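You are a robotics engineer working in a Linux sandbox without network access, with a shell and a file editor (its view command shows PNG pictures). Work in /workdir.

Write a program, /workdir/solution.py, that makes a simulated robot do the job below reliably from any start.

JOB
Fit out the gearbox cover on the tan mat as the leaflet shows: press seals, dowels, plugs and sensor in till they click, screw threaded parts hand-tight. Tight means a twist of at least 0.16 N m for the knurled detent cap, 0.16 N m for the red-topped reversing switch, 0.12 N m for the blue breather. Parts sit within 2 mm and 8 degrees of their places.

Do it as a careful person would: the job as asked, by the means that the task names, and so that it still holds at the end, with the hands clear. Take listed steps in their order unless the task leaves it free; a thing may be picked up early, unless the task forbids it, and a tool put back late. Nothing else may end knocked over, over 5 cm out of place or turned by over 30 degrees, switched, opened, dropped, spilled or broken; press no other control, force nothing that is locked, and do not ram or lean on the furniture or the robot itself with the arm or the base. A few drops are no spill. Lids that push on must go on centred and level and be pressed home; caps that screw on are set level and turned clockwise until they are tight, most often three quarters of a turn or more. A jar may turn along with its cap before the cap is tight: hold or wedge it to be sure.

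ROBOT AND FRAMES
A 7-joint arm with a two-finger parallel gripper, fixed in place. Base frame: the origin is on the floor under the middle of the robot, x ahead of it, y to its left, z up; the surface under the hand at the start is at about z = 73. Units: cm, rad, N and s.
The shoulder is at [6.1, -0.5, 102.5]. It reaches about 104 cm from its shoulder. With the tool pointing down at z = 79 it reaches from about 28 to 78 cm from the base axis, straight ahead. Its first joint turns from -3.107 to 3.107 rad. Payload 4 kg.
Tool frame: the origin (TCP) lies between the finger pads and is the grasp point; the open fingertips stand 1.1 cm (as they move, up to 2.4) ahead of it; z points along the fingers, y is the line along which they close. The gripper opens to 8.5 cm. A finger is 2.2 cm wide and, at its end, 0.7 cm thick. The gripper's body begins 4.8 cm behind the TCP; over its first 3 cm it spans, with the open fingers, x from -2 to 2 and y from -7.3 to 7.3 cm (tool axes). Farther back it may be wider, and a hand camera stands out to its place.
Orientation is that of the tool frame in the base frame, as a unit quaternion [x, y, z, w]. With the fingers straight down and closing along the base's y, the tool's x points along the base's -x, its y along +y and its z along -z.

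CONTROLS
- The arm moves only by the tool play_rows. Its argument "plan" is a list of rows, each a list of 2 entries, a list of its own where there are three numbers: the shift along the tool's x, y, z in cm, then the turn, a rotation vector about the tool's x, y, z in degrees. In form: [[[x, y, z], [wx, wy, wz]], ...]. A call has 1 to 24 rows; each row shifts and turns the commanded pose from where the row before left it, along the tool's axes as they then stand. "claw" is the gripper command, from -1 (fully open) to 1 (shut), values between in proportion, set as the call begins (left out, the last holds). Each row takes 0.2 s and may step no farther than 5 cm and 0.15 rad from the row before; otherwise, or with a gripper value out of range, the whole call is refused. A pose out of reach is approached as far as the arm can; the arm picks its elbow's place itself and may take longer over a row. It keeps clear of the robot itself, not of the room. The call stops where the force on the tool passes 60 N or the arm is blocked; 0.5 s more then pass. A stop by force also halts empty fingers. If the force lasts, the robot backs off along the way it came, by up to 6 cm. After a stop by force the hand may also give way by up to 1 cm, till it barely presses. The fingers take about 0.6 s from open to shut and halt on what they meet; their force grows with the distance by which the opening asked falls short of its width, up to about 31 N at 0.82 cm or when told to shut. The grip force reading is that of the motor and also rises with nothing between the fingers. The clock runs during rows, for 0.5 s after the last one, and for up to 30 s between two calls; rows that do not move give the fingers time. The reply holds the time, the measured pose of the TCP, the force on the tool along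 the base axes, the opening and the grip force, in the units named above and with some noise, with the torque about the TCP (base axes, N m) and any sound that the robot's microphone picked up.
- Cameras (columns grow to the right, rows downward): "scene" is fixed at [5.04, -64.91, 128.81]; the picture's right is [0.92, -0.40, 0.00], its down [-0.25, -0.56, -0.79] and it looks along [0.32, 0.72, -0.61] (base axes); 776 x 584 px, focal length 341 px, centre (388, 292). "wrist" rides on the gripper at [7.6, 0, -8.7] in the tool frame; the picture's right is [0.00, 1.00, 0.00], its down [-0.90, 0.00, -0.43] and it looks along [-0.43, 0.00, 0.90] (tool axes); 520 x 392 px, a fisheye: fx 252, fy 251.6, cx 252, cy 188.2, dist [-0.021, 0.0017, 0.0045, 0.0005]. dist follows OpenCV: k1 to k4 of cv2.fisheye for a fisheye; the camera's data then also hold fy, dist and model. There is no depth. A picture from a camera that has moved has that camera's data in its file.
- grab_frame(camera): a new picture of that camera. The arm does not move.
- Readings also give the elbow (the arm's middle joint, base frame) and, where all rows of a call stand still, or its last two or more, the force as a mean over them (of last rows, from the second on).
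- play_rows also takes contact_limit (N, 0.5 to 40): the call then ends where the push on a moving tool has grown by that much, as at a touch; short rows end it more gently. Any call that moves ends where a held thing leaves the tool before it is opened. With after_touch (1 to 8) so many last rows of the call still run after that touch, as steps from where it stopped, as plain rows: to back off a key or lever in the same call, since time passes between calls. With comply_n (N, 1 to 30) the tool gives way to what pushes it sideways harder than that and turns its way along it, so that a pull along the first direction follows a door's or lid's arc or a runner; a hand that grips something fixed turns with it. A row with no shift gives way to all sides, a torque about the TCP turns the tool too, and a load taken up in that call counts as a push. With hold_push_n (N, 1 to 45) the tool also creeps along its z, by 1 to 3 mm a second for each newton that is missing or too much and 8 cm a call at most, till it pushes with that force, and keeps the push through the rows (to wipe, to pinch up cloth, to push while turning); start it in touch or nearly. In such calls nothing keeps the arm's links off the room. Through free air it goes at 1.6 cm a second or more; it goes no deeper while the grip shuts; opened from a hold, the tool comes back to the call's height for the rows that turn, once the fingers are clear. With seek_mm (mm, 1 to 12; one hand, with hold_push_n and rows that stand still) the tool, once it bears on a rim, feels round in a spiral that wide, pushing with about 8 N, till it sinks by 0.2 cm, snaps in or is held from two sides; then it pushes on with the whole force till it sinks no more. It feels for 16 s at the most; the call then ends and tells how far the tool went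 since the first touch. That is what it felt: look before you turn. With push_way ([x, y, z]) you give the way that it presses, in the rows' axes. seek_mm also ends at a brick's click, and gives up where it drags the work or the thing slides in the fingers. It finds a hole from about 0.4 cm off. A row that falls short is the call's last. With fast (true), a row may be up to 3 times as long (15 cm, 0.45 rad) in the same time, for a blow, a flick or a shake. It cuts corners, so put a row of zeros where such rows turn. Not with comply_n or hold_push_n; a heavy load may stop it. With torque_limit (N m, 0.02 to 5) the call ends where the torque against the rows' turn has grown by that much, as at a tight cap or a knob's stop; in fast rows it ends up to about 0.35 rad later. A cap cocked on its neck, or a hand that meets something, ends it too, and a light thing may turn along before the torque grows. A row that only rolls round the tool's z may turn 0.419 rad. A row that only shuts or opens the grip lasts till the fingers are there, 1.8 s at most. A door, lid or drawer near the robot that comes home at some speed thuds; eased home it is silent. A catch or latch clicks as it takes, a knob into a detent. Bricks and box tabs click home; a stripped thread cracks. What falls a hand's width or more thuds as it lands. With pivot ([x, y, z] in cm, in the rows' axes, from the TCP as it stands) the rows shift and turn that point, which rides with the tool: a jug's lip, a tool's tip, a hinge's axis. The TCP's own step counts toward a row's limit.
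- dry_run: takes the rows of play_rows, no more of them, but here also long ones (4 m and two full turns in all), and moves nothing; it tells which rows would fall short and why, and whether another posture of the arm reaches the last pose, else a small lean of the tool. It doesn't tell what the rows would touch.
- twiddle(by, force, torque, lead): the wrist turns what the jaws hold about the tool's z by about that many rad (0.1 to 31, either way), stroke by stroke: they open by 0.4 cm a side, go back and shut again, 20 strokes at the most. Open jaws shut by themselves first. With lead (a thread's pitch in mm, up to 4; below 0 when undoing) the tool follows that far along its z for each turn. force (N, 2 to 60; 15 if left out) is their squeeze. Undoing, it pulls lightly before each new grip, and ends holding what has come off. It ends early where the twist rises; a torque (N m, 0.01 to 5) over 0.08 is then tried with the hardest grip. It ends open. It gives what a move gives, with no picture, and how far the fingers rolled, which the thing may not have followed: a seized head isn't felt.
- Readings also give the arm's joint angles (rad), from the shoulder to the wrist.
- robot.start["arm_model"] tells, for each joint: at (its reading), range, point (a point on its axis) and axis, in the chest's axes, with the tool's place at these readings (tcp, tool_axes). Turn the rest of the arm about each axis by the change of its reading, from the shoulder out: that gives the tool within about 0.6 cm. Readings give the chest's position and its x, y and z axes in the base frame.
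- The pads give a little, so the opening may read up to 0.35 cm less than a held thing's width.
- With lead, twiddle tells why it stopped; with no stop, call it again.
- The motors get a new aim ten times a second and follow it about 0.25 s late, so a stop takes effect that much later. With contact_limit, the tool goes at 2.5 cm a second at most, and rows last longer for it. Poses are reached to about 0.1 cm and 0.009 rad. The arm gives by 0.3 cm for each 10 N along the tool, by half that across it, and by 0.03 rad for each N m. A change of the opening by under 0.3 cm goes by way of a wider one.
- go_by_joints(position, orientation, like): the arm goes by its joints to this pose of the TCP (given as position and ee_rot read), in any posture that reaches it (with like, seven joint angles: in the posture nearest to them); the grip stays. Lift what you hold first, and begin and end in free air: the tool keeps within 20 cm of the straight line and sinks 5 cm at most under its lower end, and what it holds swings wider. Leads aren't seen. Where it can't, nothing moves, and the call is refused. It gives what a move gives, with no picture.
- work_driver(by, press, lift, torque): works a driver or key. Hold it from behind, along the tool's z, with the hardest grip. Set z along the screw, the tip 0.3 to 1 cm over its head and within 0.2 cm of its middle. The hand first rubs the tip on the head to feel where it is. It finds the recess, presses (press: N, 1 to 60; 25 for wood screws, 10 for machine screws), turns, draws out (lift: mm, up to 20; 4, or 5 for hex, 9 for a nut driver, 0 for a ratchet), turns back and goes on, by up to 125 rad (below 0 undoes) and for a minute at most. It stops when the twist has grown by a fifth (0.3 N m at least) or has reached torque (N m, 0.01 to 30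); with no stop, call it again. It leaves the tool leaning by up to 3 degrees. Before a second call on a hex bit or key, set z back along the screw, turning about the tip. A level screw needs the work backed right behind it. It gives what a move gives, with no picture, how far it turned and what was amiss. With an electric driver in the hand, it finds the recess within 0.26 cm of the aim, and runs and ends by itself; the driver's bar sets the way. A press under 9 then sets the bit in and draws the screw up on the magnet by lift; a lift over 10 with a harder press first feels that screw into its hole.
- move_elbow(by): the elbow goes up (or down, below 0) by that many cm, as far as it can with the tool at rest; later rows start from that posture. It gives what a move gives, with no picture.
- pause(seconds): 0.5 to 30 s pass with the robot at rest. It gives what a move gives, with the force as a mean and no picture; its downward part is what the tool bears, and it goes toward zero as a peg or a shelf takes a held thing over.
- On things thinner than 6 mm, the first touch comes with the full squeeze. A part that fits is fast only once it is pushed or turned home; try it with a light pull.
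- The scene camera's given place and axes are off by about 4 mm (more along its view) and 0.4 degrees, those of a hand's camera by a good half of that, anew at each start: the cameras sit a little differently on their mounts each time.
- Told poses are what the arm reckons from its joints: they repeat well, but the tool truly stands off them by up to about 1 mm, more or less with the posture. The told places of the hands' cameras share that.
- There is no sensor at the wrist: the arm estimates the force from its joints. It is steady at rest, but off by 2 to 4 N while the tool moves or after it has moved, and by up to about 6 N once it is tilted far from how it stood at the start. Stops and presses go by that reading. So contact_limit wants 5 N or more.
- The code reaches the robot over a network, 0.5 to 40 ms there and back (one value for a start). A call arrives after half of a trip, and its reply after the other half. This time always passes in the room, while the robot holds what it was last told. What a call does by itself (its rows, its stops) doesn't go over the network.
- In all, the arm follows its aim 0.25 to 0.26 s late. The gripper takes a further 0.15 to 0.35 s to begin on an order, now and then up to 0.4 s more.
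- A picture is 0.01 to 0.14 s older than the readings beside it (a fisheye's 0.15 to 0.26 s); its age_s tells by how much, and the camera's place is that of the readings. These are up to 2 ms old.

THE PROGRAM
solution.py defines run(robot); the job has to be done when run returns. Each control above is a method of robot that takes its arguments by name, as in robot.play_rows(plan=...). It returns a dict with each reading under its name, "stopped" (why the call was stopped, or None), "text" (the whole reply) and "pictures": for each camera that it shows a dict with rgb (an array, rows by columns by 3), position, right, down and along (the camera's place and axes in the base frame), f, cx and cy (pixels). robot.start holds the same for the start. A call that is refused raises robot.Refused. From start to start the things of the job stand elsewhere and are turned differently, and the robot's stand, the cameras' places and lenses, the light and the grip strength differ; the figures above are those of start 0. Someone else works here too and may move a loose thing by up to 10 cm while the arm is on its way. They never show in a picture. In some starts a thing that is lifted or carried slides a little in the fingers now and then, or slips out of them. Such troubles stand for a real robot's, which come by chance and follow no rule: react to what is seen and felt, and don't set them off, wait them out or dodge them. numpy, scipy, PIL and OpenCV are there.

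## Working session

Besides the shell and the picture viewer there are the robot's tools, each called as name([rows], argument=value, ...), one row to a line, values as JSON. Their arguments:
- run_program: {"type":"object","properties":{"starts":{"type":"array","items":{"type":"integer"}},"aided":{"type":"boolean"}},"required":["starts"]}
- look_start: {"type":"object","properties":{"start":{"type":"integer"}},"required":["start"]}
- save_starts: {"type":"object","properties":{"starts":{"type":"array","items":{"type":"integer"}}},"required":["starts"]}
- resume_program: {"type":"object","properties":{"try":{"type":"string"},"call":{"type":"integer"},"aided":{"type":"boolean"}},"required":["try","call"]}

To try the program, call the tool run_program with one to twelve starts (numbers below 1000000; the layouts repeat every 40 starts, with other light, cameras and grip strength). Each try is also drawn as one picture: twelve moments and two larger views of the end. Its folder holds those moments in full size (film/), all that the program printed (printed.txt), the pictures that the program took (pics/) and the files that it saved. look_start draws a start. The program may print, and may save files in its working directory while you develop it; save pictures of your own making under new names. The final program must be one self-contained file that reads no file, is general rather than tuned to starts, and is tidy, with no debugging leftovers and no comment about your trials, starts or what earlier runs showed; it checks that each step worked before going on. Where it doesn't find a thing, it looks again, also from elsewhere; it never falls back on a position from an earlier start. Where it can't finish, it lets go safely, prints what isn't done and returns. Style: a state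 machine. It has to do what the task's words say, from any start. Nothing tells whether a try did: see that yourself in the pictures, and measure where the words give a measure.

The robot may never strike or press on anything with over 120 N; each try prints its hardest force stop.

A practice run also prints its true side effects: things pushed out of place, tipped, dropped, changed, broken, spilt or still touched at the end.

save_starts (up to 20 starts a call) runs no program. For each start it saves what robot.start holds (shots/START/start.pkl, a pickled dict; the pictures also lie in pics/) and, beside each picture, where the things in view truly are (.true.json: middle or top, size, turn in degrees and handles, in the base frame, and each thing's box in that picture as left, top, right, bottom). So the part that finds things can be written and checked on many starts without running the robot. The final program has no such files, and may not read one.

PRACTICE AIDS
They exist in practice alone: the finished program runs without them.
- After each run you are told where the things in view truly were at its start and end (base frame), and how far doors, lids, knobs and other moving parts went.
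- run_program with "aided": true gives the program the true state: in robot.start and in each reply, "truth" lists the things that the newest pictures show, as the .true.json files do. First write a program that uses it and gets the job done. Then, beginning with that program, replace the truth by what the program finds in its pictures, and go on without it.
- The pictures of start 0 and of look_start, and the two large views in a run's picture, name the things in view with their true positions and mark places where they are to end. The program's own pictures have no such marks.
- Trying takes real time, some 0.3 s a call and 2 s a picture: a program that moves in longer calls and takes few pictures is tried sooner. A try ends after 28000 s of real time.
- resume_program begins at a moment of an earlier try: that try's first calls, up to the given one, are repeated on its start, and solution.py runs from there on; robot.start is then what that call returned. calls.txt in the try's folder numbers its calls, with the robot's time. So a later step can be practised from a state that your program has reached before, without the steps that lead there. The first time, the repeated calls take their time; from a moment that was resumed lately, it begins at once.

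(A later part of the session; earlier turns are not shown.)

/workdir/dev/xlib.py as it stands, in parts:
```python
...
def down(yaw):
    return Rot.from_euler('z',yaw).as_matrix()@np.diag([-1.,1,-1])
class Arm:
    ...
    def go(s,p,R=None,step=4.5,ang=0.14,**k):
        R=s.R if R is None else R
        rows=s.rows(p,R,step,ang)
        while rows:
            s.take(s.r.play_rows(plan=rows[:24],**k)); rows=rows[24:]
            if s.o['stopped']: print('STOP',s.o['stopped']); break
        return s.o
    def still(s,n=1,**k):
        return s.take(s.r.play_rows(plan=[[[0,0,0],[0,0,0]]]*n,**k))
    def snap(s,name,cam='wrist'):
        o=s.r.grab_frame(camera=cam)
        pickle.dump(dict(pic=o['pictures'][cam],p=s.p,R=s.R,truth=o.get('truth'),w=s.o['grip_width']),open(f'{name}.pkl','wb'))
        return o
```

```bash
cd /workdir; ls runs/004_start1 runs/004_start1/pics | head -80; cat runs/004_start1/calls.txt | head -8; cat > dev/geo.py <<'E'
import numpy as np, cv2, pickle
def project(pic,P):
    P=np.asarray(P,float); d=P-np.asarray(pic['position'])
    x=d@np.asarray(pic['right']); y=d@np.asarray(pic['down']); z=d@np.asarray(pic['along'])
    if pic.get('model')=='fisheye':
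        r=np.hypot(x,y)+1e-12; t=np.arctan2(r,z); k=pic['dist']; t2=t*t
        s=t*(1+t2*(k[0]+t2*(k[1]+t2*(k[2]+t2*k[3]))))/r
        return np.stack([pic['cx']+pic['f']*x*s,pic['cy']+pic['fy']*y*s],-1)
    return np.stack([pic['cx']+pic['f']*x/z,pic['cy']+pic['f']*y/z],-1)
def warp(pic,o,ex,ey,w,h,interp=cv2.INTER_CUBIC):
    X,Y=np.meshgrid(np.arange(w),np.arange(h))
    uv=project(pic,np.asarray(o)+X[...,None]*np.asarray(ex)+Y[...,None]*np.asarray(ey)).astype(np.float32)
    return cv2.remap(pic['rgb'],uv[...,0],uv[...,1],interp)
def load(f): return pickle.load(open(f,'rb'))
def save(f,im): cv2.imwrite(f,np.ascontiguousarray(im[...,::-1]) if im.ndim==3 else im)
E
cd dev; python3 - <<'E'
from geo import *
t=np.radians(26.8)
up=np.array([np.sin(t),0,np.cos(t)]); b=np.array([64.,0,73.2])
d=load('../runs/004_start1/far.pkl')
s=1/30
im=warp(d['pic'],b+up*32+[0,24,0],np.array([0,-s,0]),-up*s,48*30,35*30)
save('../pics/a.png',im)
E
```

```text
runs/004_start1:
c-8.pkl
c0.pkl
c8.pkl
calls.txt
far.pkl
film
film.png
l0.pkl
l1.pkl
l10.pkl
l11.pkl
l2.pkl
l3.pkl
l4.pkl
l5.pkl
l6.pkl
l7.pkl
l8.pkl
l9.pkl
pics
printed.txt
solution.py

runs/004_start1/pics:
000_scene.json
000_scene.png
000_wrist.json
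000_wrist.png
003_wrist.json
003_wrist.png
006_wrist.json
006_wrist.png
008_wrist.json
008_wrist.png
011_wrist.json
011_wrist.png
013_wrist.json
013_wrist.png
016_wrist.json
016_wrist.png
018_wrist.json
018_wrist.png
021_wrist.json
021_wrist.png
023_wrist.json
023_wrist.png
026_wrist.json
026_wrist.png
028_wrist.json
028_wrist.png
031_wrist.json
031_wrist.png
033_wrist.json
033_wrist.png
037_wrist.json
037_wrist.png
039_wrist.json
039_wrist.png
041_wrist.json
041_wrist.png
1 1.3 s play_rows
2 3.6 s play_rows
3 3.6 s grab_frame
4 12.7 s play_rows
5 12.7 s grab_frame
6 16.8 s play_rows
7 16.8 s grab_frame
8 21.3 s play_rows
```

View /workdir/pics/a.png

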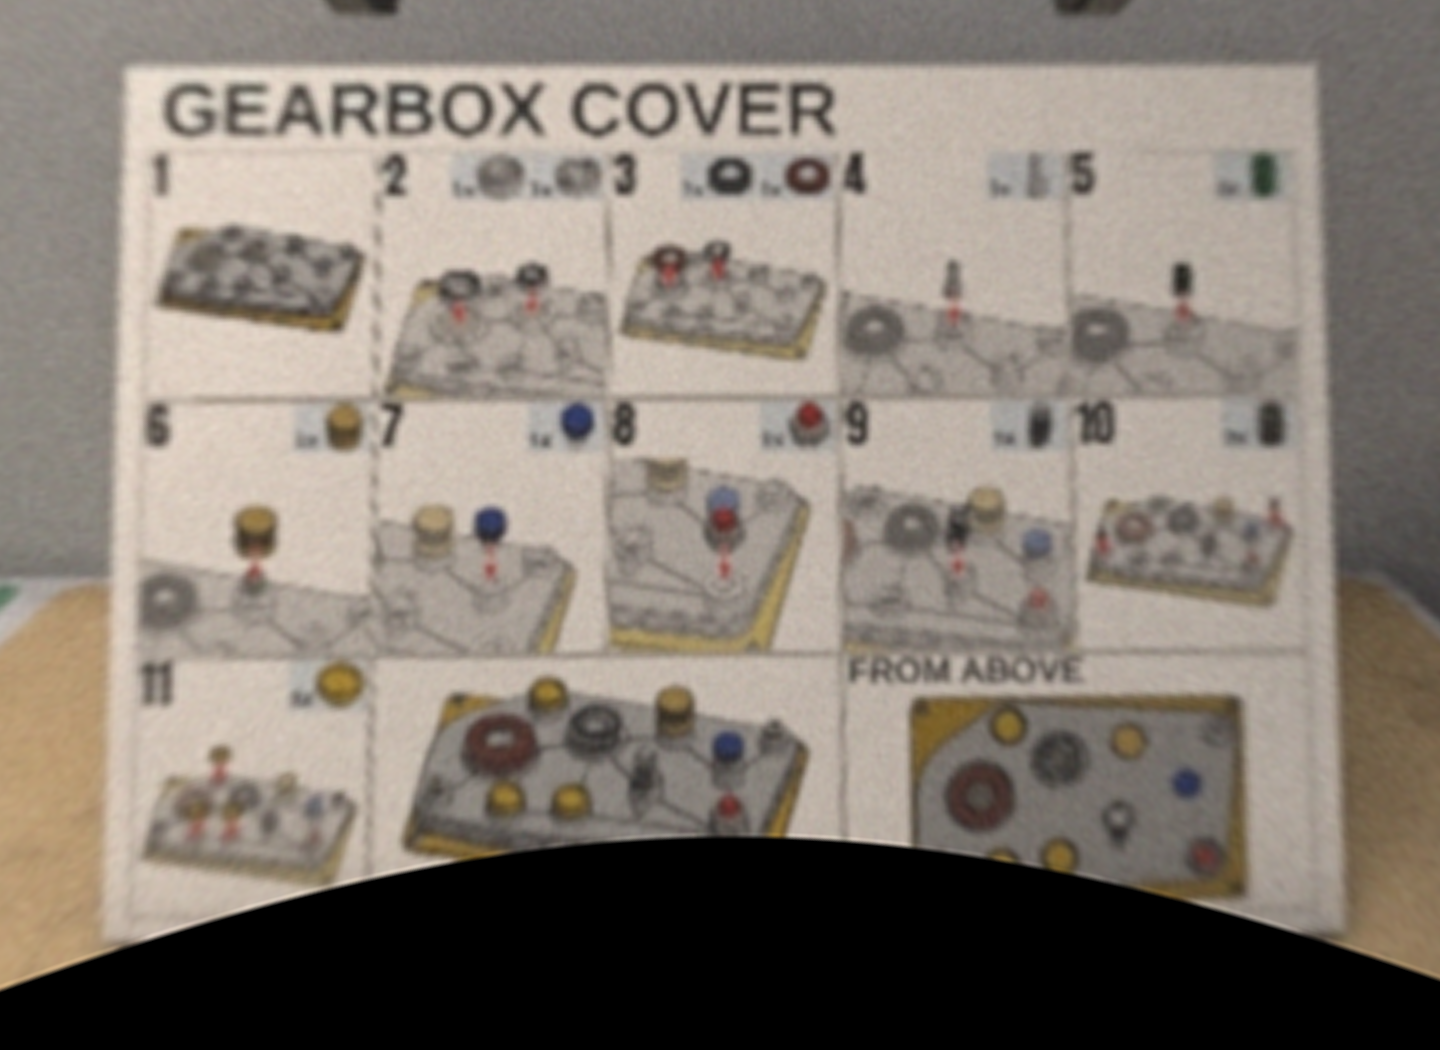

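```bash
cd /workdir/dev; python3 - <<'E'
from geo import *
ims=[load(f'../runs/004_start1/l{i}.pkl')['pic']['rgb'][::-1,::-1] for i in range(12)]
rows=[np.hstack(ims[0:4]),np.hstack(ims[7:3:-1]),np.hstack(ims[8:12])]
save('../pics/a.png',np.vstack([r[130:] for r in rows]))
ims=[load(f'../runs/004_start1/c{i}.pkl')['pic']['rgb'] for i in (-8,0,8)]
save('../pics/b.png',np.hstack(ims))
E
```

```text
(no output)
```

View /workdir/pics/a.png

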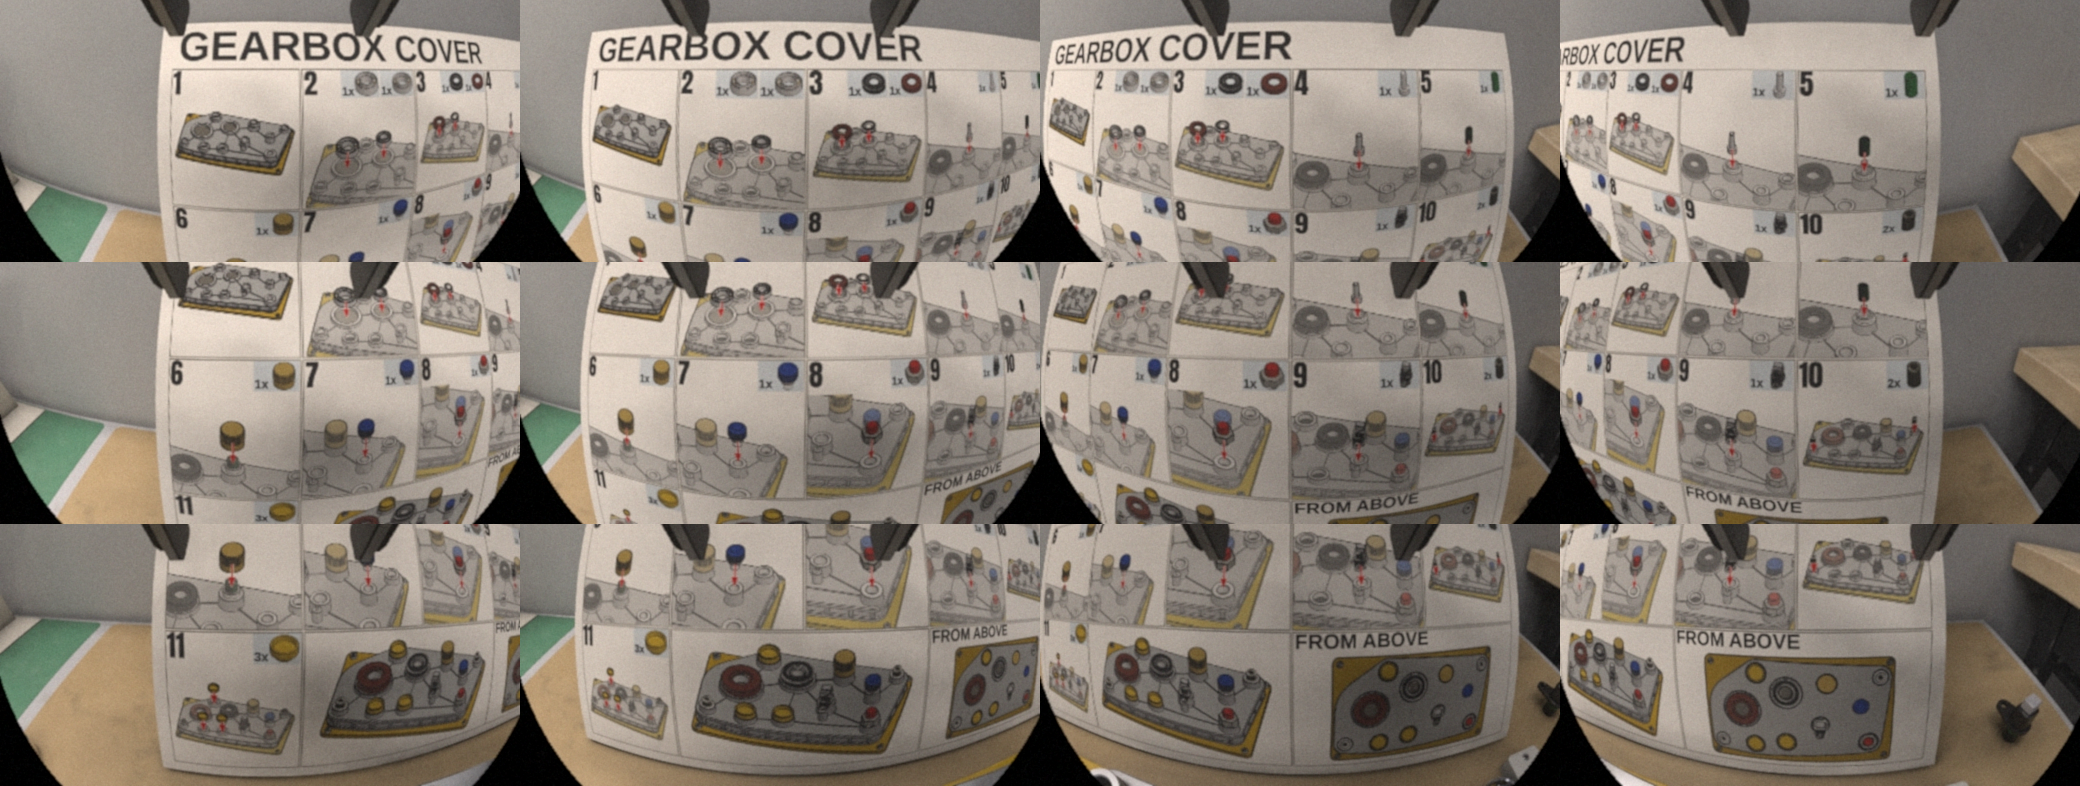

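View /workdir/pics/b.png

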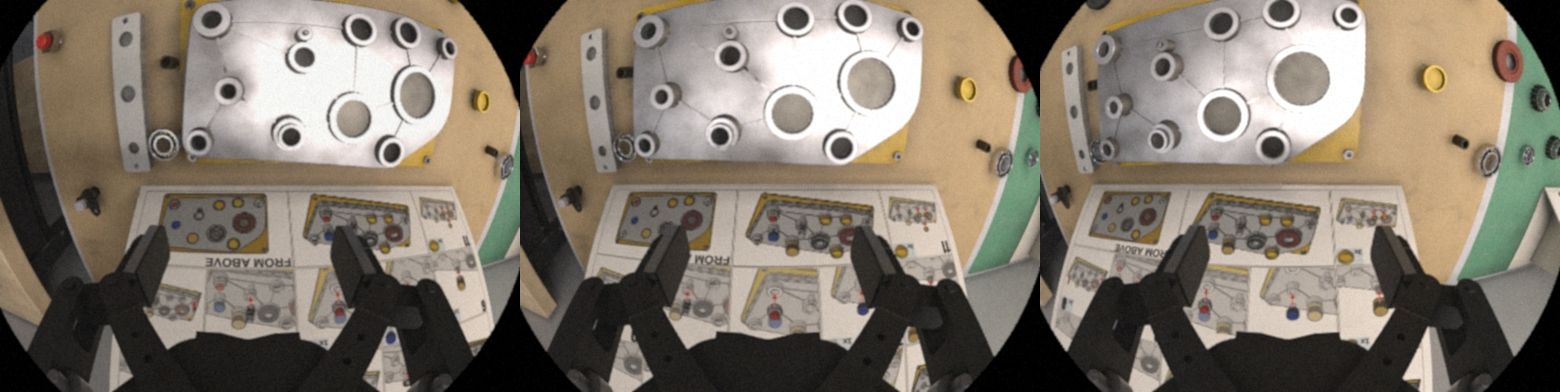

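View /workdir/runs/004_start1/film.png

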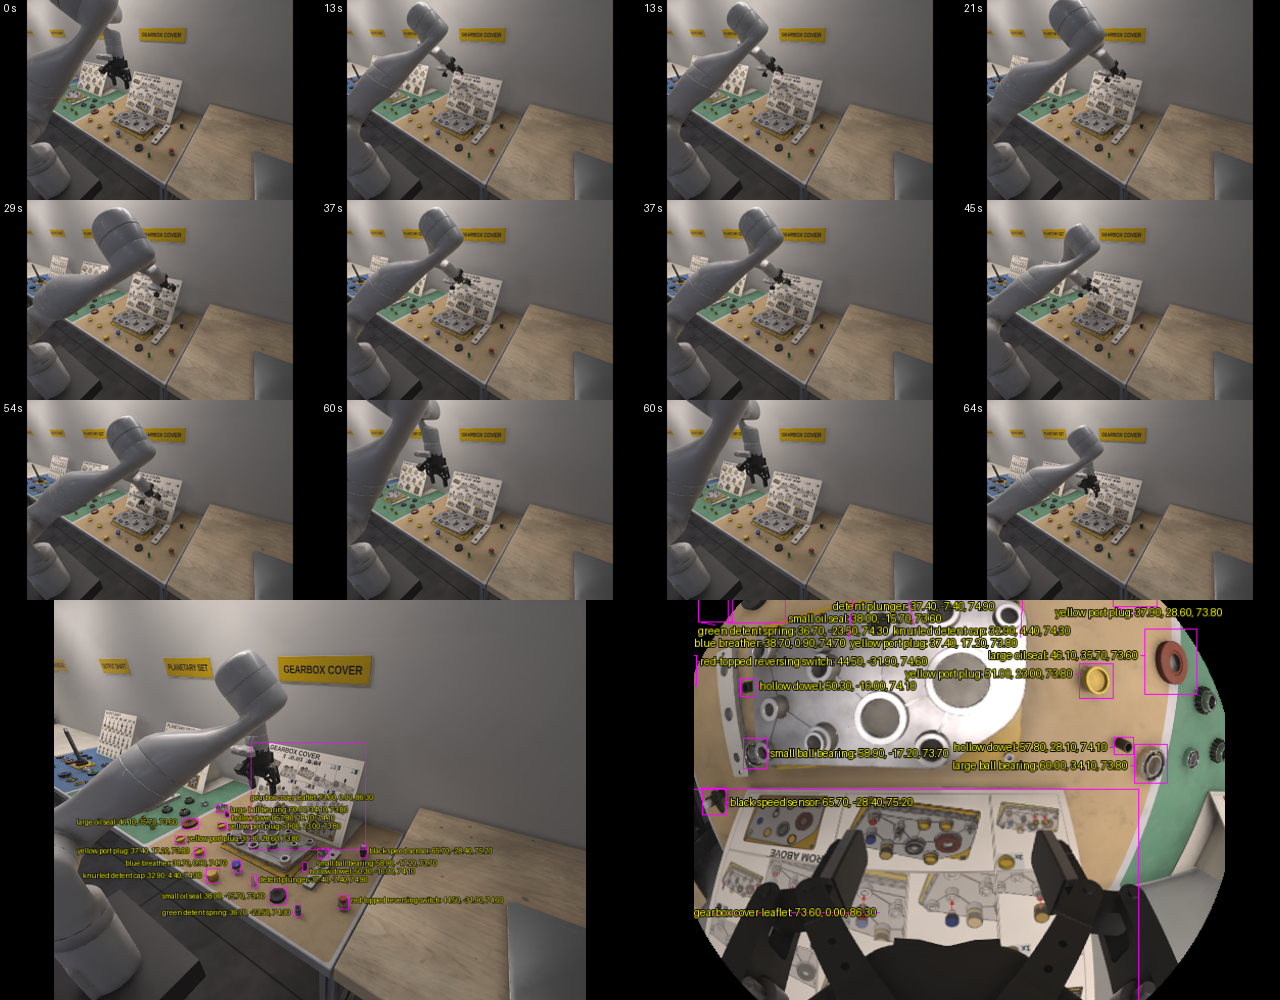

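```bash
cd /workdir; ls runs/004_start1/film; python3 - <<'E'
import json
for s in range(40):
    for t in json.load(open(f'shots/{s}/pics/000_scene.true.json'))['things']:
        if t['tilt'] or t['foot_top_z'][0]!=73.0 or len(t)>7: print(s,t)
E
```

```text
00_0s.png
01_13s.png
02_13s.png
03_21s.png
04_29s.png
05_37s.png
06_37s.png
07_45s.png
08_54s.png
09_60s.png
10_60s.png
11_64s.png
4 {'name': 'detent plunger', 'centre': [66.1, 29.4, 73.6], 'size': [1.5, 1.5, 3.8], 'yaw': -121.0, 'tilt': 97, 'foot_top_z': [72.4, 74.9], 'box': [252, 220, 263, 232]}
9 {'name': 'blue breather', 'centre': [66.4, 22.7, 75.1], 'size': [2.5, 2.5, 3.4], 'yaw': -86.0, 'tilt': 0, 'foot_top_z': [73.4, 76.8], 'box': [174, 271, 190, 286]}
19 {'name': 'blue breather', 'centre': [75.2, 8.4, 74.1], 'size': [2.5, 2.5, 3.4], 'yaw': -104.0, 'tilt': 70, 'foot_top_z': [71.9, 76.3], 'box': [423, 449, 436, 460]}
22 {'name': 'blue breather', 'centre': [53.3, 6.5, 74.7], 'size': [2.5, 2.5, 3.4], 'yaw': 88.0, 'tilt': 180, 'foot_top_z': [73.0, 76.4], 'box': [458, 343, 468, 356]}
28 {'name': 'blue breather', 'centre': [71.0, 18.3, 74.1], 'size': [2.5, 2.5, 3.4], 'yaw': -108.0, 'tilt': 70, 'foot_top_z': [71.9, 76.3], 'box': [367, 301, 377, 308]}
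```

```bash
cd /workdir; cat > dev/x2.py <<'E'
def run(robot):
    a=Arm(robot)
    T=robot.start['truth']
    L=[t for t in T if 'leaflet' in t['name']][0]
    c=np.array(L['centre']); psi=np.radians(L['yaw']+90)
    ex=np.array([np.cos(psi),np.sin(psi),0]); ey=np.array([-np.sin(psi),np.cos(psi),0])
    C=c-20.5*ex; C[2]=0
    i=0
    a.go(C-8*ex+[0,0,100],down(0))
    for yaw,x,y,z in [(0,2,0,97),(0,4,-8,87),(0,4,0,87),(0,4,8,87),(0,7,8,82),(0,7,0,82),(0,7,-8,82),(0,-1,-8,82),(0,-1,0,82),(0,-1,8,82),(-90,0,-4,92),(-90,0,-12,83),(-90,0,-4,83),(-90,0,5,83),
                      (-180,-8,0,95),(-180,-6,8,84),(-180,-6,0,84),(-180,-6,-8,84),(-270,0,4,92),(-270,0,-4,83),(-270,0,4,83),(-270,0,12,83)]:
        R=down(np.radians(yaw))
        if np.linalg.norm(R-a.R)>0.1: a.go(C-8*ex+[0,0,96],a.R); a.go(a.p,R)
        a.go(C+x*ex+y*ey+[0,0,z],R); a.still(2); a.snap(f'c{i}'); print(i,a.o['position'],a.o['joint angles'],a.o['elbow']); i+=1
    a.go(C-8*ex+[0,0,96],a.R); a.go(a.p,down(np.radians(-135)));a.go(a.p,down(np.radians(-45)))
    seen=set()
    for t in T:
        if t['name'] in seen or 'leaflet' in t['name']: continue
        seen.add(t['name'])
        p=np.array(t['centre'])
        az=np.arctan2(p[1],p[0]-6)
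        R=Rot.from_euler('z',az-0.5).as_matrix()@Rot.from_euler('y',-np.radians(25)).as_matrix()@down(0)
        q=np.array([p[0],p[1],80.0])+R[:,0]*(-1.5)
        a.go(np.array([a.p[0],a.p[1],90])); a.go(q+[0,0,10],R); a.go(q,R); a.still(2)
        a.snap('p_'+t['name'].replace(' ','_')); print(t['name'],p,a.o['position'],a.o['joint angles'])
    a.go(np.array([a.p[0],a.p[1],90]))
E
cat dev/xlib.py dev/x2.py > solution.py
```

```text
(no output)
```

run_program(starts=[3], aided=true)

```text
start 3: the program ran to its end; ended at 143 s after 149 calls; force stops 0; side effects: none; picture: runs/005_start3/film.png
truly, at the start (base frame, cm): large ball bearing middle [60.9, 5.4, 73.8], turned -150.0 degrees; small ball bearing middle [39.5, -28.7, 73.7], turned -177.0 degrees; detent plunger middle [46.9, -50.2, 74.9], turned 158.0 degrees; green detent spring middle [59.1, -36.0, 74.3], turned 111.0 degrees; large oil seal middle [41.8, 15.9, 73.6], turned 32.0 degrees; small oil seal middle [58.0, -52.1, 73.6], turned -88.0 degrees; hollow dowel middle [44.5, -19.1, 74.1], turned -15.0 degrees; hollow dowel middle [40.9, -47.8, 74.1], turned 70.0 degrees; yellow port plug middle [80.8, 5.8, 73.8], turned 72.0 degrees; yellow port plug middle [50.7, 16.7, 73.8], turned -77.0 degrees; yellow port plug middle [43.3, -12.1, 73.8], turned -59.0 degrees; knurled detent cap middle [48.3, 8.1, 74.3], turned 7.0 degrees; black speed sensor middle [38.8, -36.9, 75.2], turned 173.0 degrees; red-topped reversing switch middle [44.6, -38.3, 74.6], turned 152.0 degrees; blue breather middle [62.5, -43.4, 74.7], turned -16.0 degrees; gearbox cover leaflet middle [77.9, -28.0, 86.3], turned -91.0 degrees
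truly, at the end (base frame, cm): large ball bearing middle [60.9, 5.4, 73.8], turned -150.0 degrees; small ball bearing middle [39.5, -28.7, 73.7], turned -177.0 degrees; detent plunger middle [46.9, -50.2, 74.9], turned 158.0 degrees; green detent spring middle [59.1, -36.0, 74.3], turned 111.0 degrees; large oil seal middle [41.8, 15.9, 73.6], turned 32.0 degrees; small oil seal middle [58.0, -52.1, 73.6], turned -88.0 degrees; hollow dowel middle [44.5, -19.1, 74.1], turned -15.0 degrees; hollow dowel middle [40.9, -47.8, 74.1], turned 70.0 degrees; yellow port plug middle [80.8, 5.8, 73.8], turned 72.0 degrees; yellow port plug middle [50.7, 16.7, 73.8], turned -77.0 degrees; yellow port plug middle [43.3, -12.1, 73.8], turned -59.0 degrees; knurled detent cap middle [48.3, 8.1, 74.3], turned 7.0 degrees; black speed sensor middle [38.8, -36.9, 75.2], turned 173.0 degrees; red-topped reversing switch middle [44.6, -38.3, 74.6], turned 152.0 degrees; blue breather middle [62.5, -43.4, 74.7], turned -16.0 degrees; gearbox cover leaflet middle [77.9, -28.0, 86.3], turned -91.0 degrees
36.8, -3.19, 130.99]
10 [49.4, -27.54, 95.87] [0.051, 1.307, 2.028, 1.421, -1.351, 2.047, -3.06] [46.82, 0.58, 112.89]
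11 [49.5, -28.14, 95.28] [0.038, 1.326, 2.039, 1.428, -1.379, 2.049, -3.06] [47.01, 0.11, 112.1]
12 [49.43, -27.61, 95.52] [0.051, 1.321, 2.04, 1.436, -1.368, 2.049, -3.06] [46.91, 0.59, 112.3]
13 [49.44, -27.42, 95.52] [0.059, 1.318, 2.039, 1.447, -1.365, 2.044, -3.063] [46.89, 0.89, 112.4]
14 [49.1, -27.46, 95.96] [0.061, 1.309, 2.042, 1.459, -1.358, 2.04, -3.058] [46.79, 1.0, 112.81]
15 [49.24, -27.44, 95.85] [0.063, 1.311, 2.04, 1.457, -1.36, 2.039, -3.063] [46.81, 1.11, 112.8]
16 [49.17, -27.54, 95.96] [0.059, 1.314, 2.051, 1.463, -1.368, 2.044, -3.056] [46.92, 0.89, 112.6]
17 [49.18, -27.53, 95.86] [0.059, 1.314, 2.049, 1.466, -1.368, 2.04, -3.056] [46.89, 1.0, 112.6]
18 [57.49, -23.62, 91.95] [0.103, 0.956, 1.223, 1.262, -0.881, 1.484, -0.557] [40.61, 2.6, 126.21]
19 [57.28, -31.7, 83.05] [-0.082, 1.11, 1.138, 1.21, -0.979, 1.374, -0.443] [43.8, -4.01, 120.6]
20 [57.55, -23.59, 82.97] [0.11, 1.073, 1.171, 1.377, -0.986, 1.323, -0.483] [43.11, 3.21, 122.12]
21 [57.56, -15.69, 83.02] [0.293, 1.04, 1.194, 1.494, -0.988, 1.286, -0.56] [41.3, 9.71, 123.31]
large ball bearing [60.9  5.4 73.8] [62.17, 4.86, 80.68] [0.346, 0.709, 0.188, 1.831, 0.48, 0.284, 2.077]
small ball bearing [ 39.5 -28.7  73.7] [39.99, -30.0, 80.65] [-0.201, 0.602, 0.466, 2.206, 0.36, 0.035, 2.122]
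detent plunger [ 46.9 -50.2  74.9] [47.13, -51.54, 80.69] [-0.648, 0.86, 0.244, 1.47, 0.134, 0.471, 2.419]
green detent spring [ 59.1 -36.   74.3] [59.7, -37.14, 80.62] [-0.379, 0.846, 0.195, 1.497, 0.237, 0.456, 2.332]
large oil seal [41.8 15.9 73.6] [43.22, 15.77, 80.57] [1.108, 0.6, 0.688, 2.365, 0.981, -0.127, 1.482]
small oil seal [ 58.  -52.1  73.6] [58.33, -53.45, 80.67] [-0.628, 1.03, 0.171, 1.061, 0.145, 0.691, 2.452]
hollow dowel [ 44.5 -19.1  74.1] [45.26, -20.18, 80.69] [0.054, 0.588, 0.468, 2.238, 0.506, 0.023, 1.976]
yellow port plug [80.8  5.8 73.8] [82.06, 5.24, 80.72] [0.168, 1.066, 0.014, 0.967, 0.328, 0.763, 2.356]
knurled detent cap [48.3  8.1 74.3] [49.63, 7.71, 80.68] [0.705, 0.59, 0.469, 2.236, 0.656, 0.021, 1.824]
black speed sensor [ 38.8 -36.9  75.2] [39.14, -38.3, 80.67] [-0.438, 0.649, 0.37, 2.037, 0.314, 0.136, 2.192]
red-topped reversing switch [ 44.6 -38.3  74.6] [45.02, -39.63, 80.64] [-0.464, 0.705, 0.286, 1.866, 0.295, 0.243, 2.236]
blue breather [ 62.5 -43.4  74.7] [63.05, -44.64, 80.65] [-0.494, 0.979, 0.152, 1.178, 0.195, 0.635, 2.405]
```

```bash
cd /workdir/dev; head -12 ../runs/005_start3/printed.txt; python3 - <<'E'
from geo import *
import glob,pickle
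J=[pickle.load(open(f'../shots/{s}/start.pkl','rb'))['joint angles'] for s in range(40)]
print(np.array(J)[:20])
ims=[]
for f in sorted(glob.glob('../runs/005_start3/p_*.pkl')):
    d=load(f); name=f.split('p_',1)[1][:-4].replace('_',' ')
    ts=[t for t in d['truth'] if t['name']==name]
    t=min(ts,key=lambda t:np.linalg.norm(np.array(t['centre'])-d['p']))
    uv=project(d['pic'],t['centre']).round().astype(int)
    im=np.pad(d['pic']['rgb'],((60,60),(60,60),(0,0)))[uv[1]:uv[1]+120,uv[0]:uv[0]+120]
    ims.append(cv2.resize(im,None,fx=3,fy=3,interpolation=cv2.INTER_CUBIC))
save('../pics/a.png',np.vstack([np.hstack(ims[i:i+4]) for i in (0,4,8)]))
ims=[load(f'../runs/005_start3/c{i}.pkl')['pic']['rgb'] for i in (1,2,3,4,5,6,7,8,9,19,20,21)]
save('../pics/b.png',np.vstack([np.hstack(ims[i:i+3]) for i in (0,3,6,9)]))
E
```

```text
0 [59.34, -27.65, 97.08] [-0.239, 0.789, 0.567, 0.991, -0.396, 1.449, -2.426] [35.12, -7.8, 131.89]
1 [61.24, -35.74, 86.96] [-0.391, 1.018, 0.534, 0.84, -0.457, 1.372, -2.354] [39.0, -14.3, 124.31]
2 [61.38, -27.72, 87.03] [-0.23, 0.925, 0.546, 1.054, -0.443, 1.274, -2.428] [38.78, -8.28, 127.59]
3 [61.58, -19.73, 87.03] [-0.075, 0.852, 0.552, 1.218, -0.438, 1.187, -2.501] [37.72, -2.99, 130.01]
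4 [64.51, -19.75, 81.99] [-0.091, 0.974, 0.532, 1.126, -0.476, 1.161, -2.529] [40.81, -3.8, 125.79]
5 [64.45, -27.8, 82.0] [-0.241, 1.038, 0.527, 0.972, -0.482, 1.234, -2.442] [41.19, -9.29, 123.59]
6 [64.22, -35.7, 81.96] [-0.4, 1.145, 0.525, 0.71, -0.485, 1.37, -2.402] [41.2, -15.5, 119.49]
7 [56.28, -35.61, 81.99] [-0.382, 0.97, 0.525, 1.133, -0.469, 1.155, -2.239] [38.09, -13.63, 125.98]
8 [56.4, -27.62, 82.02] [-0.222, 0.881, 0.536, 1.342, -0.469, 1.038, -2.309] [37.71, -7.79, 129.02]
9 [56.54, -19.66, 82.03] [-0.084, 0.819, 0.517, 1.473, -0.459, 0.972, -2.417] [36.8, -3.19, 130.99]
10 [49.4, -27.54, 95.87] [0.051, 1.307, 2.028, 1.421, -1.351, 2.047, -3.06] [46.82, 0.58, 112.89]
11 [49.5, -28.14, 95.28] [0.038, 1.326, 2.039, 1.428, -1.379, 2.049, -3.06] [47.01, 0.11, 112.1]
[[ 1.870e-01  5.220e-01 -4.940e-01  1.400e+00  2.480e-01  1.281e+00
   2.447e+00]
 [ 2.180e+00 -7.300e-01  1.470e+00  1.663e+00  7.260e-01  1.569e+00
   2.395e+00]
 [-4.140e-01  6.090e-01 -9.410e-01  1.363e+00  4.870e-01  1.412e+00
   2.625e+00]
 [-1.540e-01  4.760e-01  6.130e-01  1.314e+00 -2.710e-01  1.433e+00
  -2.395e+00]
 [ 7.540e-01  2.480e-01 -1.190e-01  1.665e+00  3.000e-02  1.230e+00
   2.264e+00]
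 [ 1.049e+00  3.040e-01 -4.900e-02  1.527e+00  1.600e-02  1.312e+00
   2.044e+00]
 [ 9.950e-01  3.210e-01 -4.200e-02  1.614e+00  1.400e-02  1.206e+00
   2.101e+00]
 [ 5.550e-01  2.980e-01 -2.160e-01  1.618e+00  6.600e-02  1.232e+00
   2.358e+00]
 [ 7.000e-03  3.800e-01  6.600e-01  1.440e+00 -2.300e-01  1.400e+00
  -2.484e+00]
 [ 1.257e+00  2.370e-01 -5.000e-03  1.566e+00  2.000e-03  1.339e+00
   1.880e+00]
 [ 1.478e+00  3.820e-01 -5.600e-02  1.527e+00  2.300e-02  1.232e+00
   1.602e+00]
 [ 2.810e-01  4.820e-01 -4.280e-01  1.279e+00  1.950e-01  1.421e+00
   2.447e+00]
 [ 9.010e-01  2.600e-01 -2.600e-02  1.400e+00  7.000e-03  1.482e+00
   2.215e+00]
 [ 2.183e+00 -7.850e-01  1.382e+00  1.593e+00  7.770e-01  1.686e+00
   2.381e+00]
 [-9.600e-02  4.960e-01 -7.330e-01  1.370e+00  3.280e-01  1.398e+00
   2.510e+00]
 [-9.900e-02  3.490e-01 -7.210e-01  1.648e+00  2.430e-01  1.236e+00
   2.468e+00]
 [ 1.225e+00  3.160e-01 -2.800e-02  1.471e+00  9.000e-03  1.354e+00
   1.890e+00]
 [-5.200e-01  6.200e-01 -9.160e-01  1.415e+00  4.920e-01  1.346e+00
   2.728e+00]
 [-6.000e-01  4.500e-01 -1.119e+00  1.620e+00  4.170e-01  1.333e+00
   2.564e+00]
 [ 1.138e+00  2.980e-01 -1.600e-02  1.459e+00  5.000e-03  1.386e+00
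   1.984e+00]]
```

View /workdir/pics/a.png

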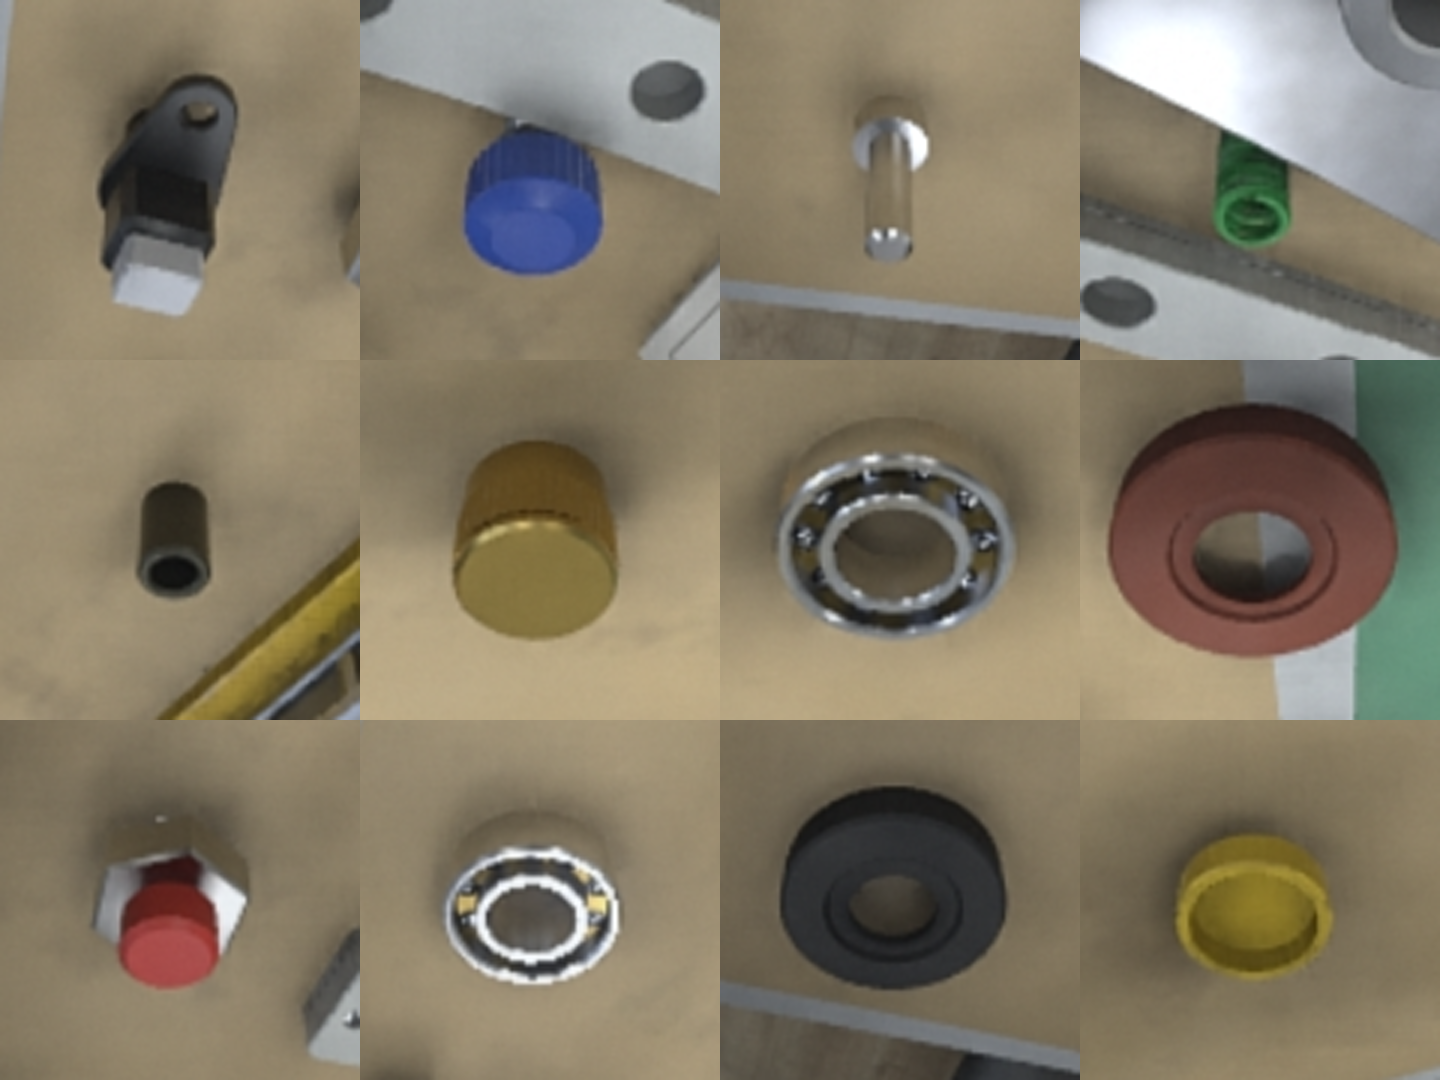

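View /workdir/pics/b.png

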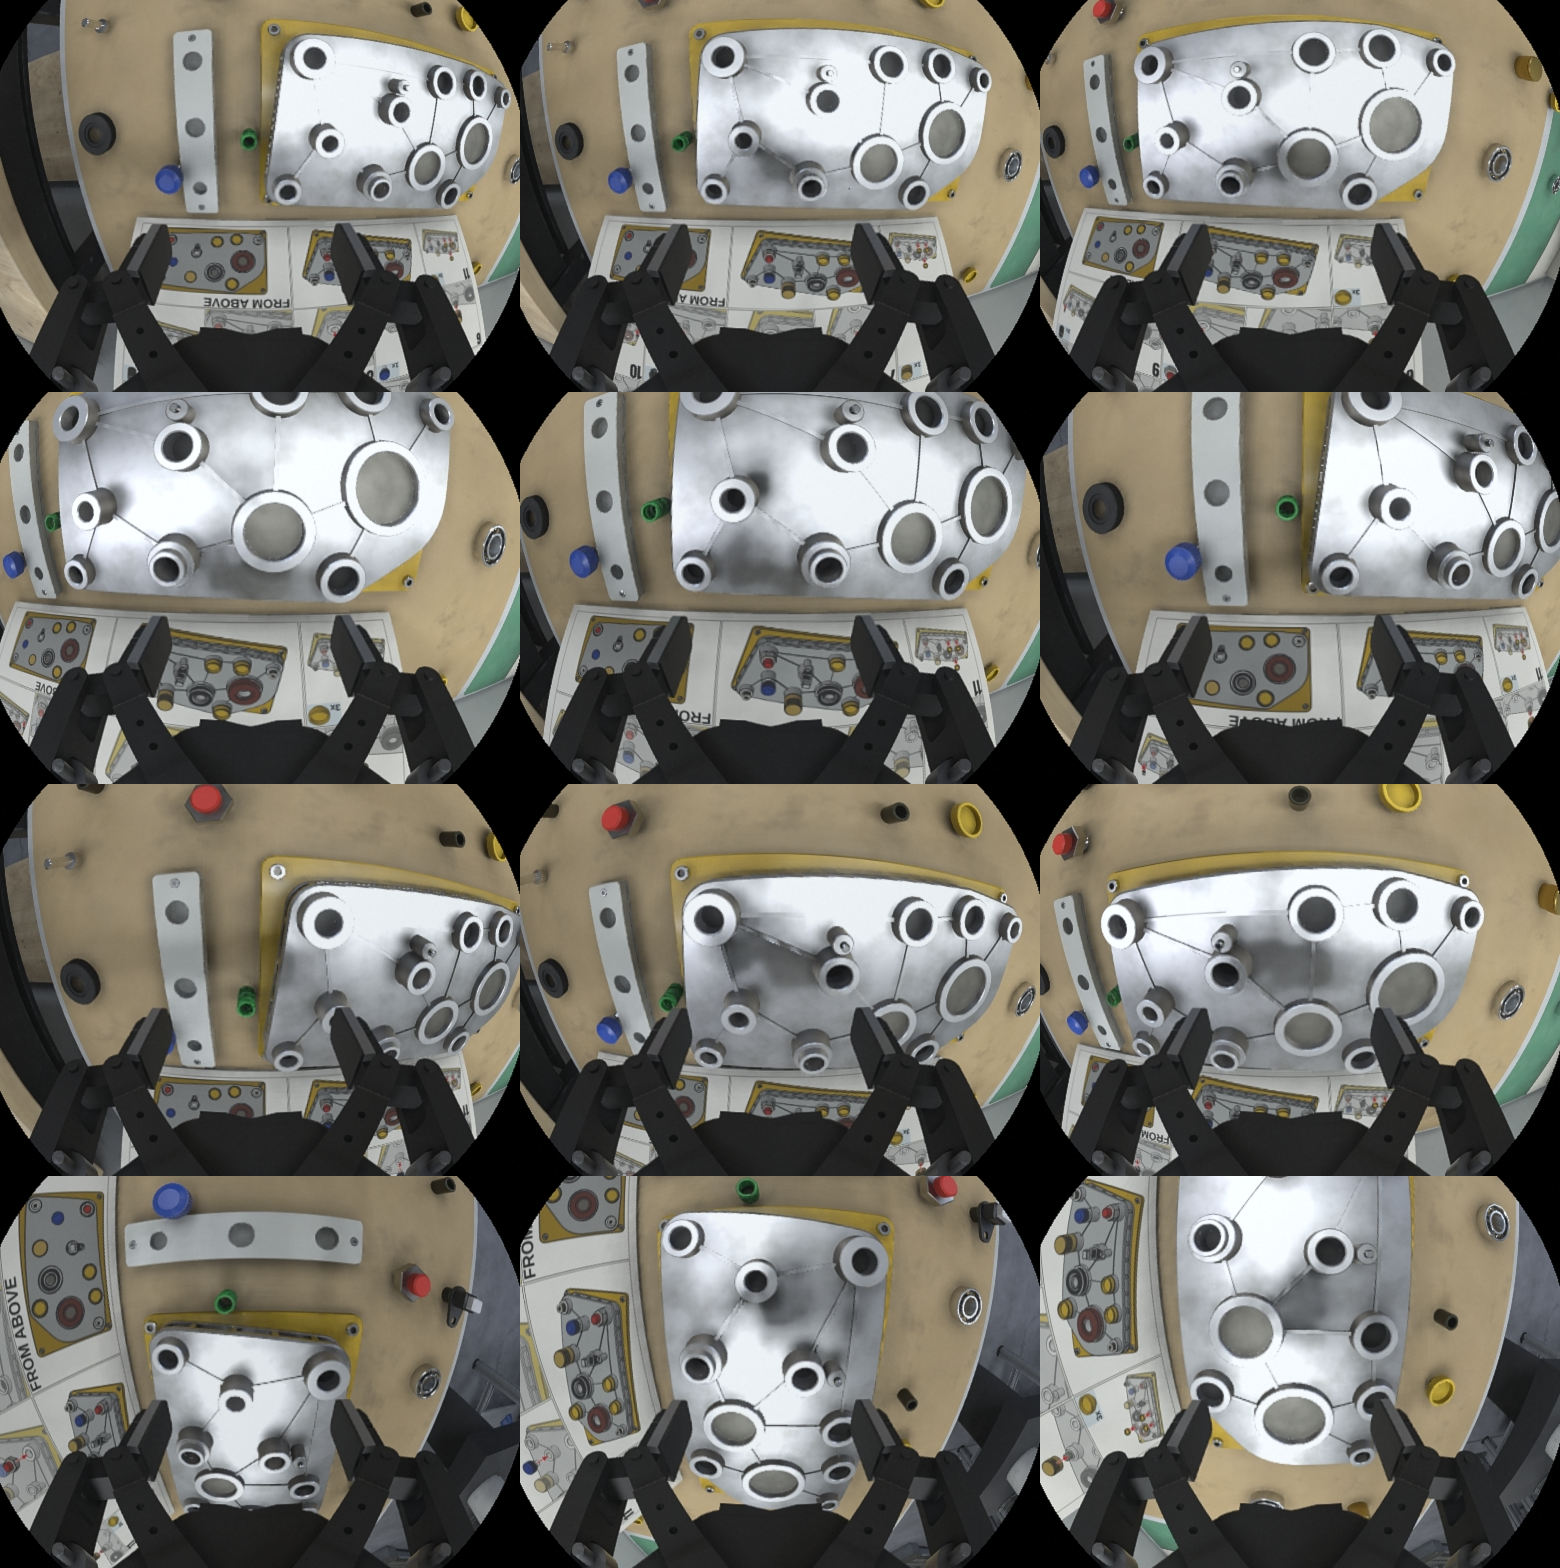

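```bash
cd /workdir/dev; python3 - <<'E'
from geo import *
d=load('../runs/005_start3/c0.pkl')
s=1/35
im=warp(d['pic'],[70,-5,77.],np.array([0,-s,0]),np.array([-s,0,0]),42*35,24*35).copy()
for y in range(-46,-5,2):
    cv2.putText(im,str(y),(int((-5-y)*35)-10,15),0,0.4,(255,0,0)); cv2.line(im,(int((-5-y)*35),18),(int((-5-y)*35),30),(255,0,0))
for x in range(48,70,2):
    cv2.putText(im,str(x),(2,int((70-x)*35)+4),0,0.4,(255,0,0)); cv2.line(im,(22,int((70-x)*35)),(34,int((70-x)*35)),(255,0,0))
save('../pics/a.png',im)
print({k:v for k,v in d['pic'].items() if k!='rgb'},d['p'],d['R'])
for s in range(6):
    st=load(f'../shots/{s}/start.pkl'); p=st['pictures']['wrist']
    from scipy.spatial.transform import Rotation as Rot
    R=Rot.from_quat(st['ee_rot']).as_matrix()
    print(R.T@(p['position']-st['position']),np.round(R.T@p['along'],4),np.round(R.T@p['right'],4),p['f'],p['fy'],p['cx'],p['cy'],p['dist'])
E
```

```text
{'position': array([ 51.69, -27.61, 105.7 ]), 'right': array([-0.0062,  1.    , -0.0033]), 'down': array([0.9004, 0.0071, 0.435 ]), 'along': array([ 4.350e-01, -2.000e-04, -9.005e-01]), 'f': 252.0, 'cx': 252.0, 'cy': 188.2, 'fy': 251.6, 'dist': array([-0.021 ,  0.0017,  0.0045,  0.0005]), 'model': 'fisheye', 'age_s': 0.195} [ 59.34 -27.65  97.08] [[-0.999964   -0.00599389  0.00600589]
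 [-0.00600589  0.99998    -0.00198196]
 [-0.00599389 -0.00201796 -0.99998   ]]
[ 7.53  0.06 -8.67] [-4.282e-01  7.000e-04  9.037e-01] [ 9.e-04  1.e+00 -3.e-04] 252.0 251.6 252.0 188.2 [-0.021   0.0017  0.0045  0.0005]
[ 7.5424898  -0.08510249 -8.68510249] [-0.4282  0.0023  0.9038] [ 0.001   1.     -0.0021] 252.0 251.6 252.0 188.2 [-0.021   0.0017  0.0045  0.0005]
[ 7.49732509  0.02267491 -8.65508535] [-4.313e-01  9.000e-04  9.022e-01] [-5.0e-04  1.0e+00 -1.2e-03] 252.0 251.6 252.0 188.2 [-0.021   0.0017  0.0045  0.0005]
[ 7.58742687  0.06214729 -8.64472043] [-4.310e-01 -9.000e-04  9.023e-01] [5.0e-04 1.0e+00 1.2e-03] 252.0 251.6 252.0 188.2 [-0.021   0.0017  0.0045  0.0005]
[ 7.55       -0.03265992 -8.67008266] [-0.4314 -0.0022  0.9022] [-5.0e-04  1.0e+00  2.3e-03] 252.0 251.6 252.0 188.2 [-0.021   0.0017  0.0045  0.0005]
[ 7.62  0.09 -8.67] [-0.4301  0.0017  0.9028] [ 8.0e-04  1.0e+00 -1.5e-03] 252.0 251.6 252.0 188.2 [-0.021   0.0017  0.0045  0.0005]
```

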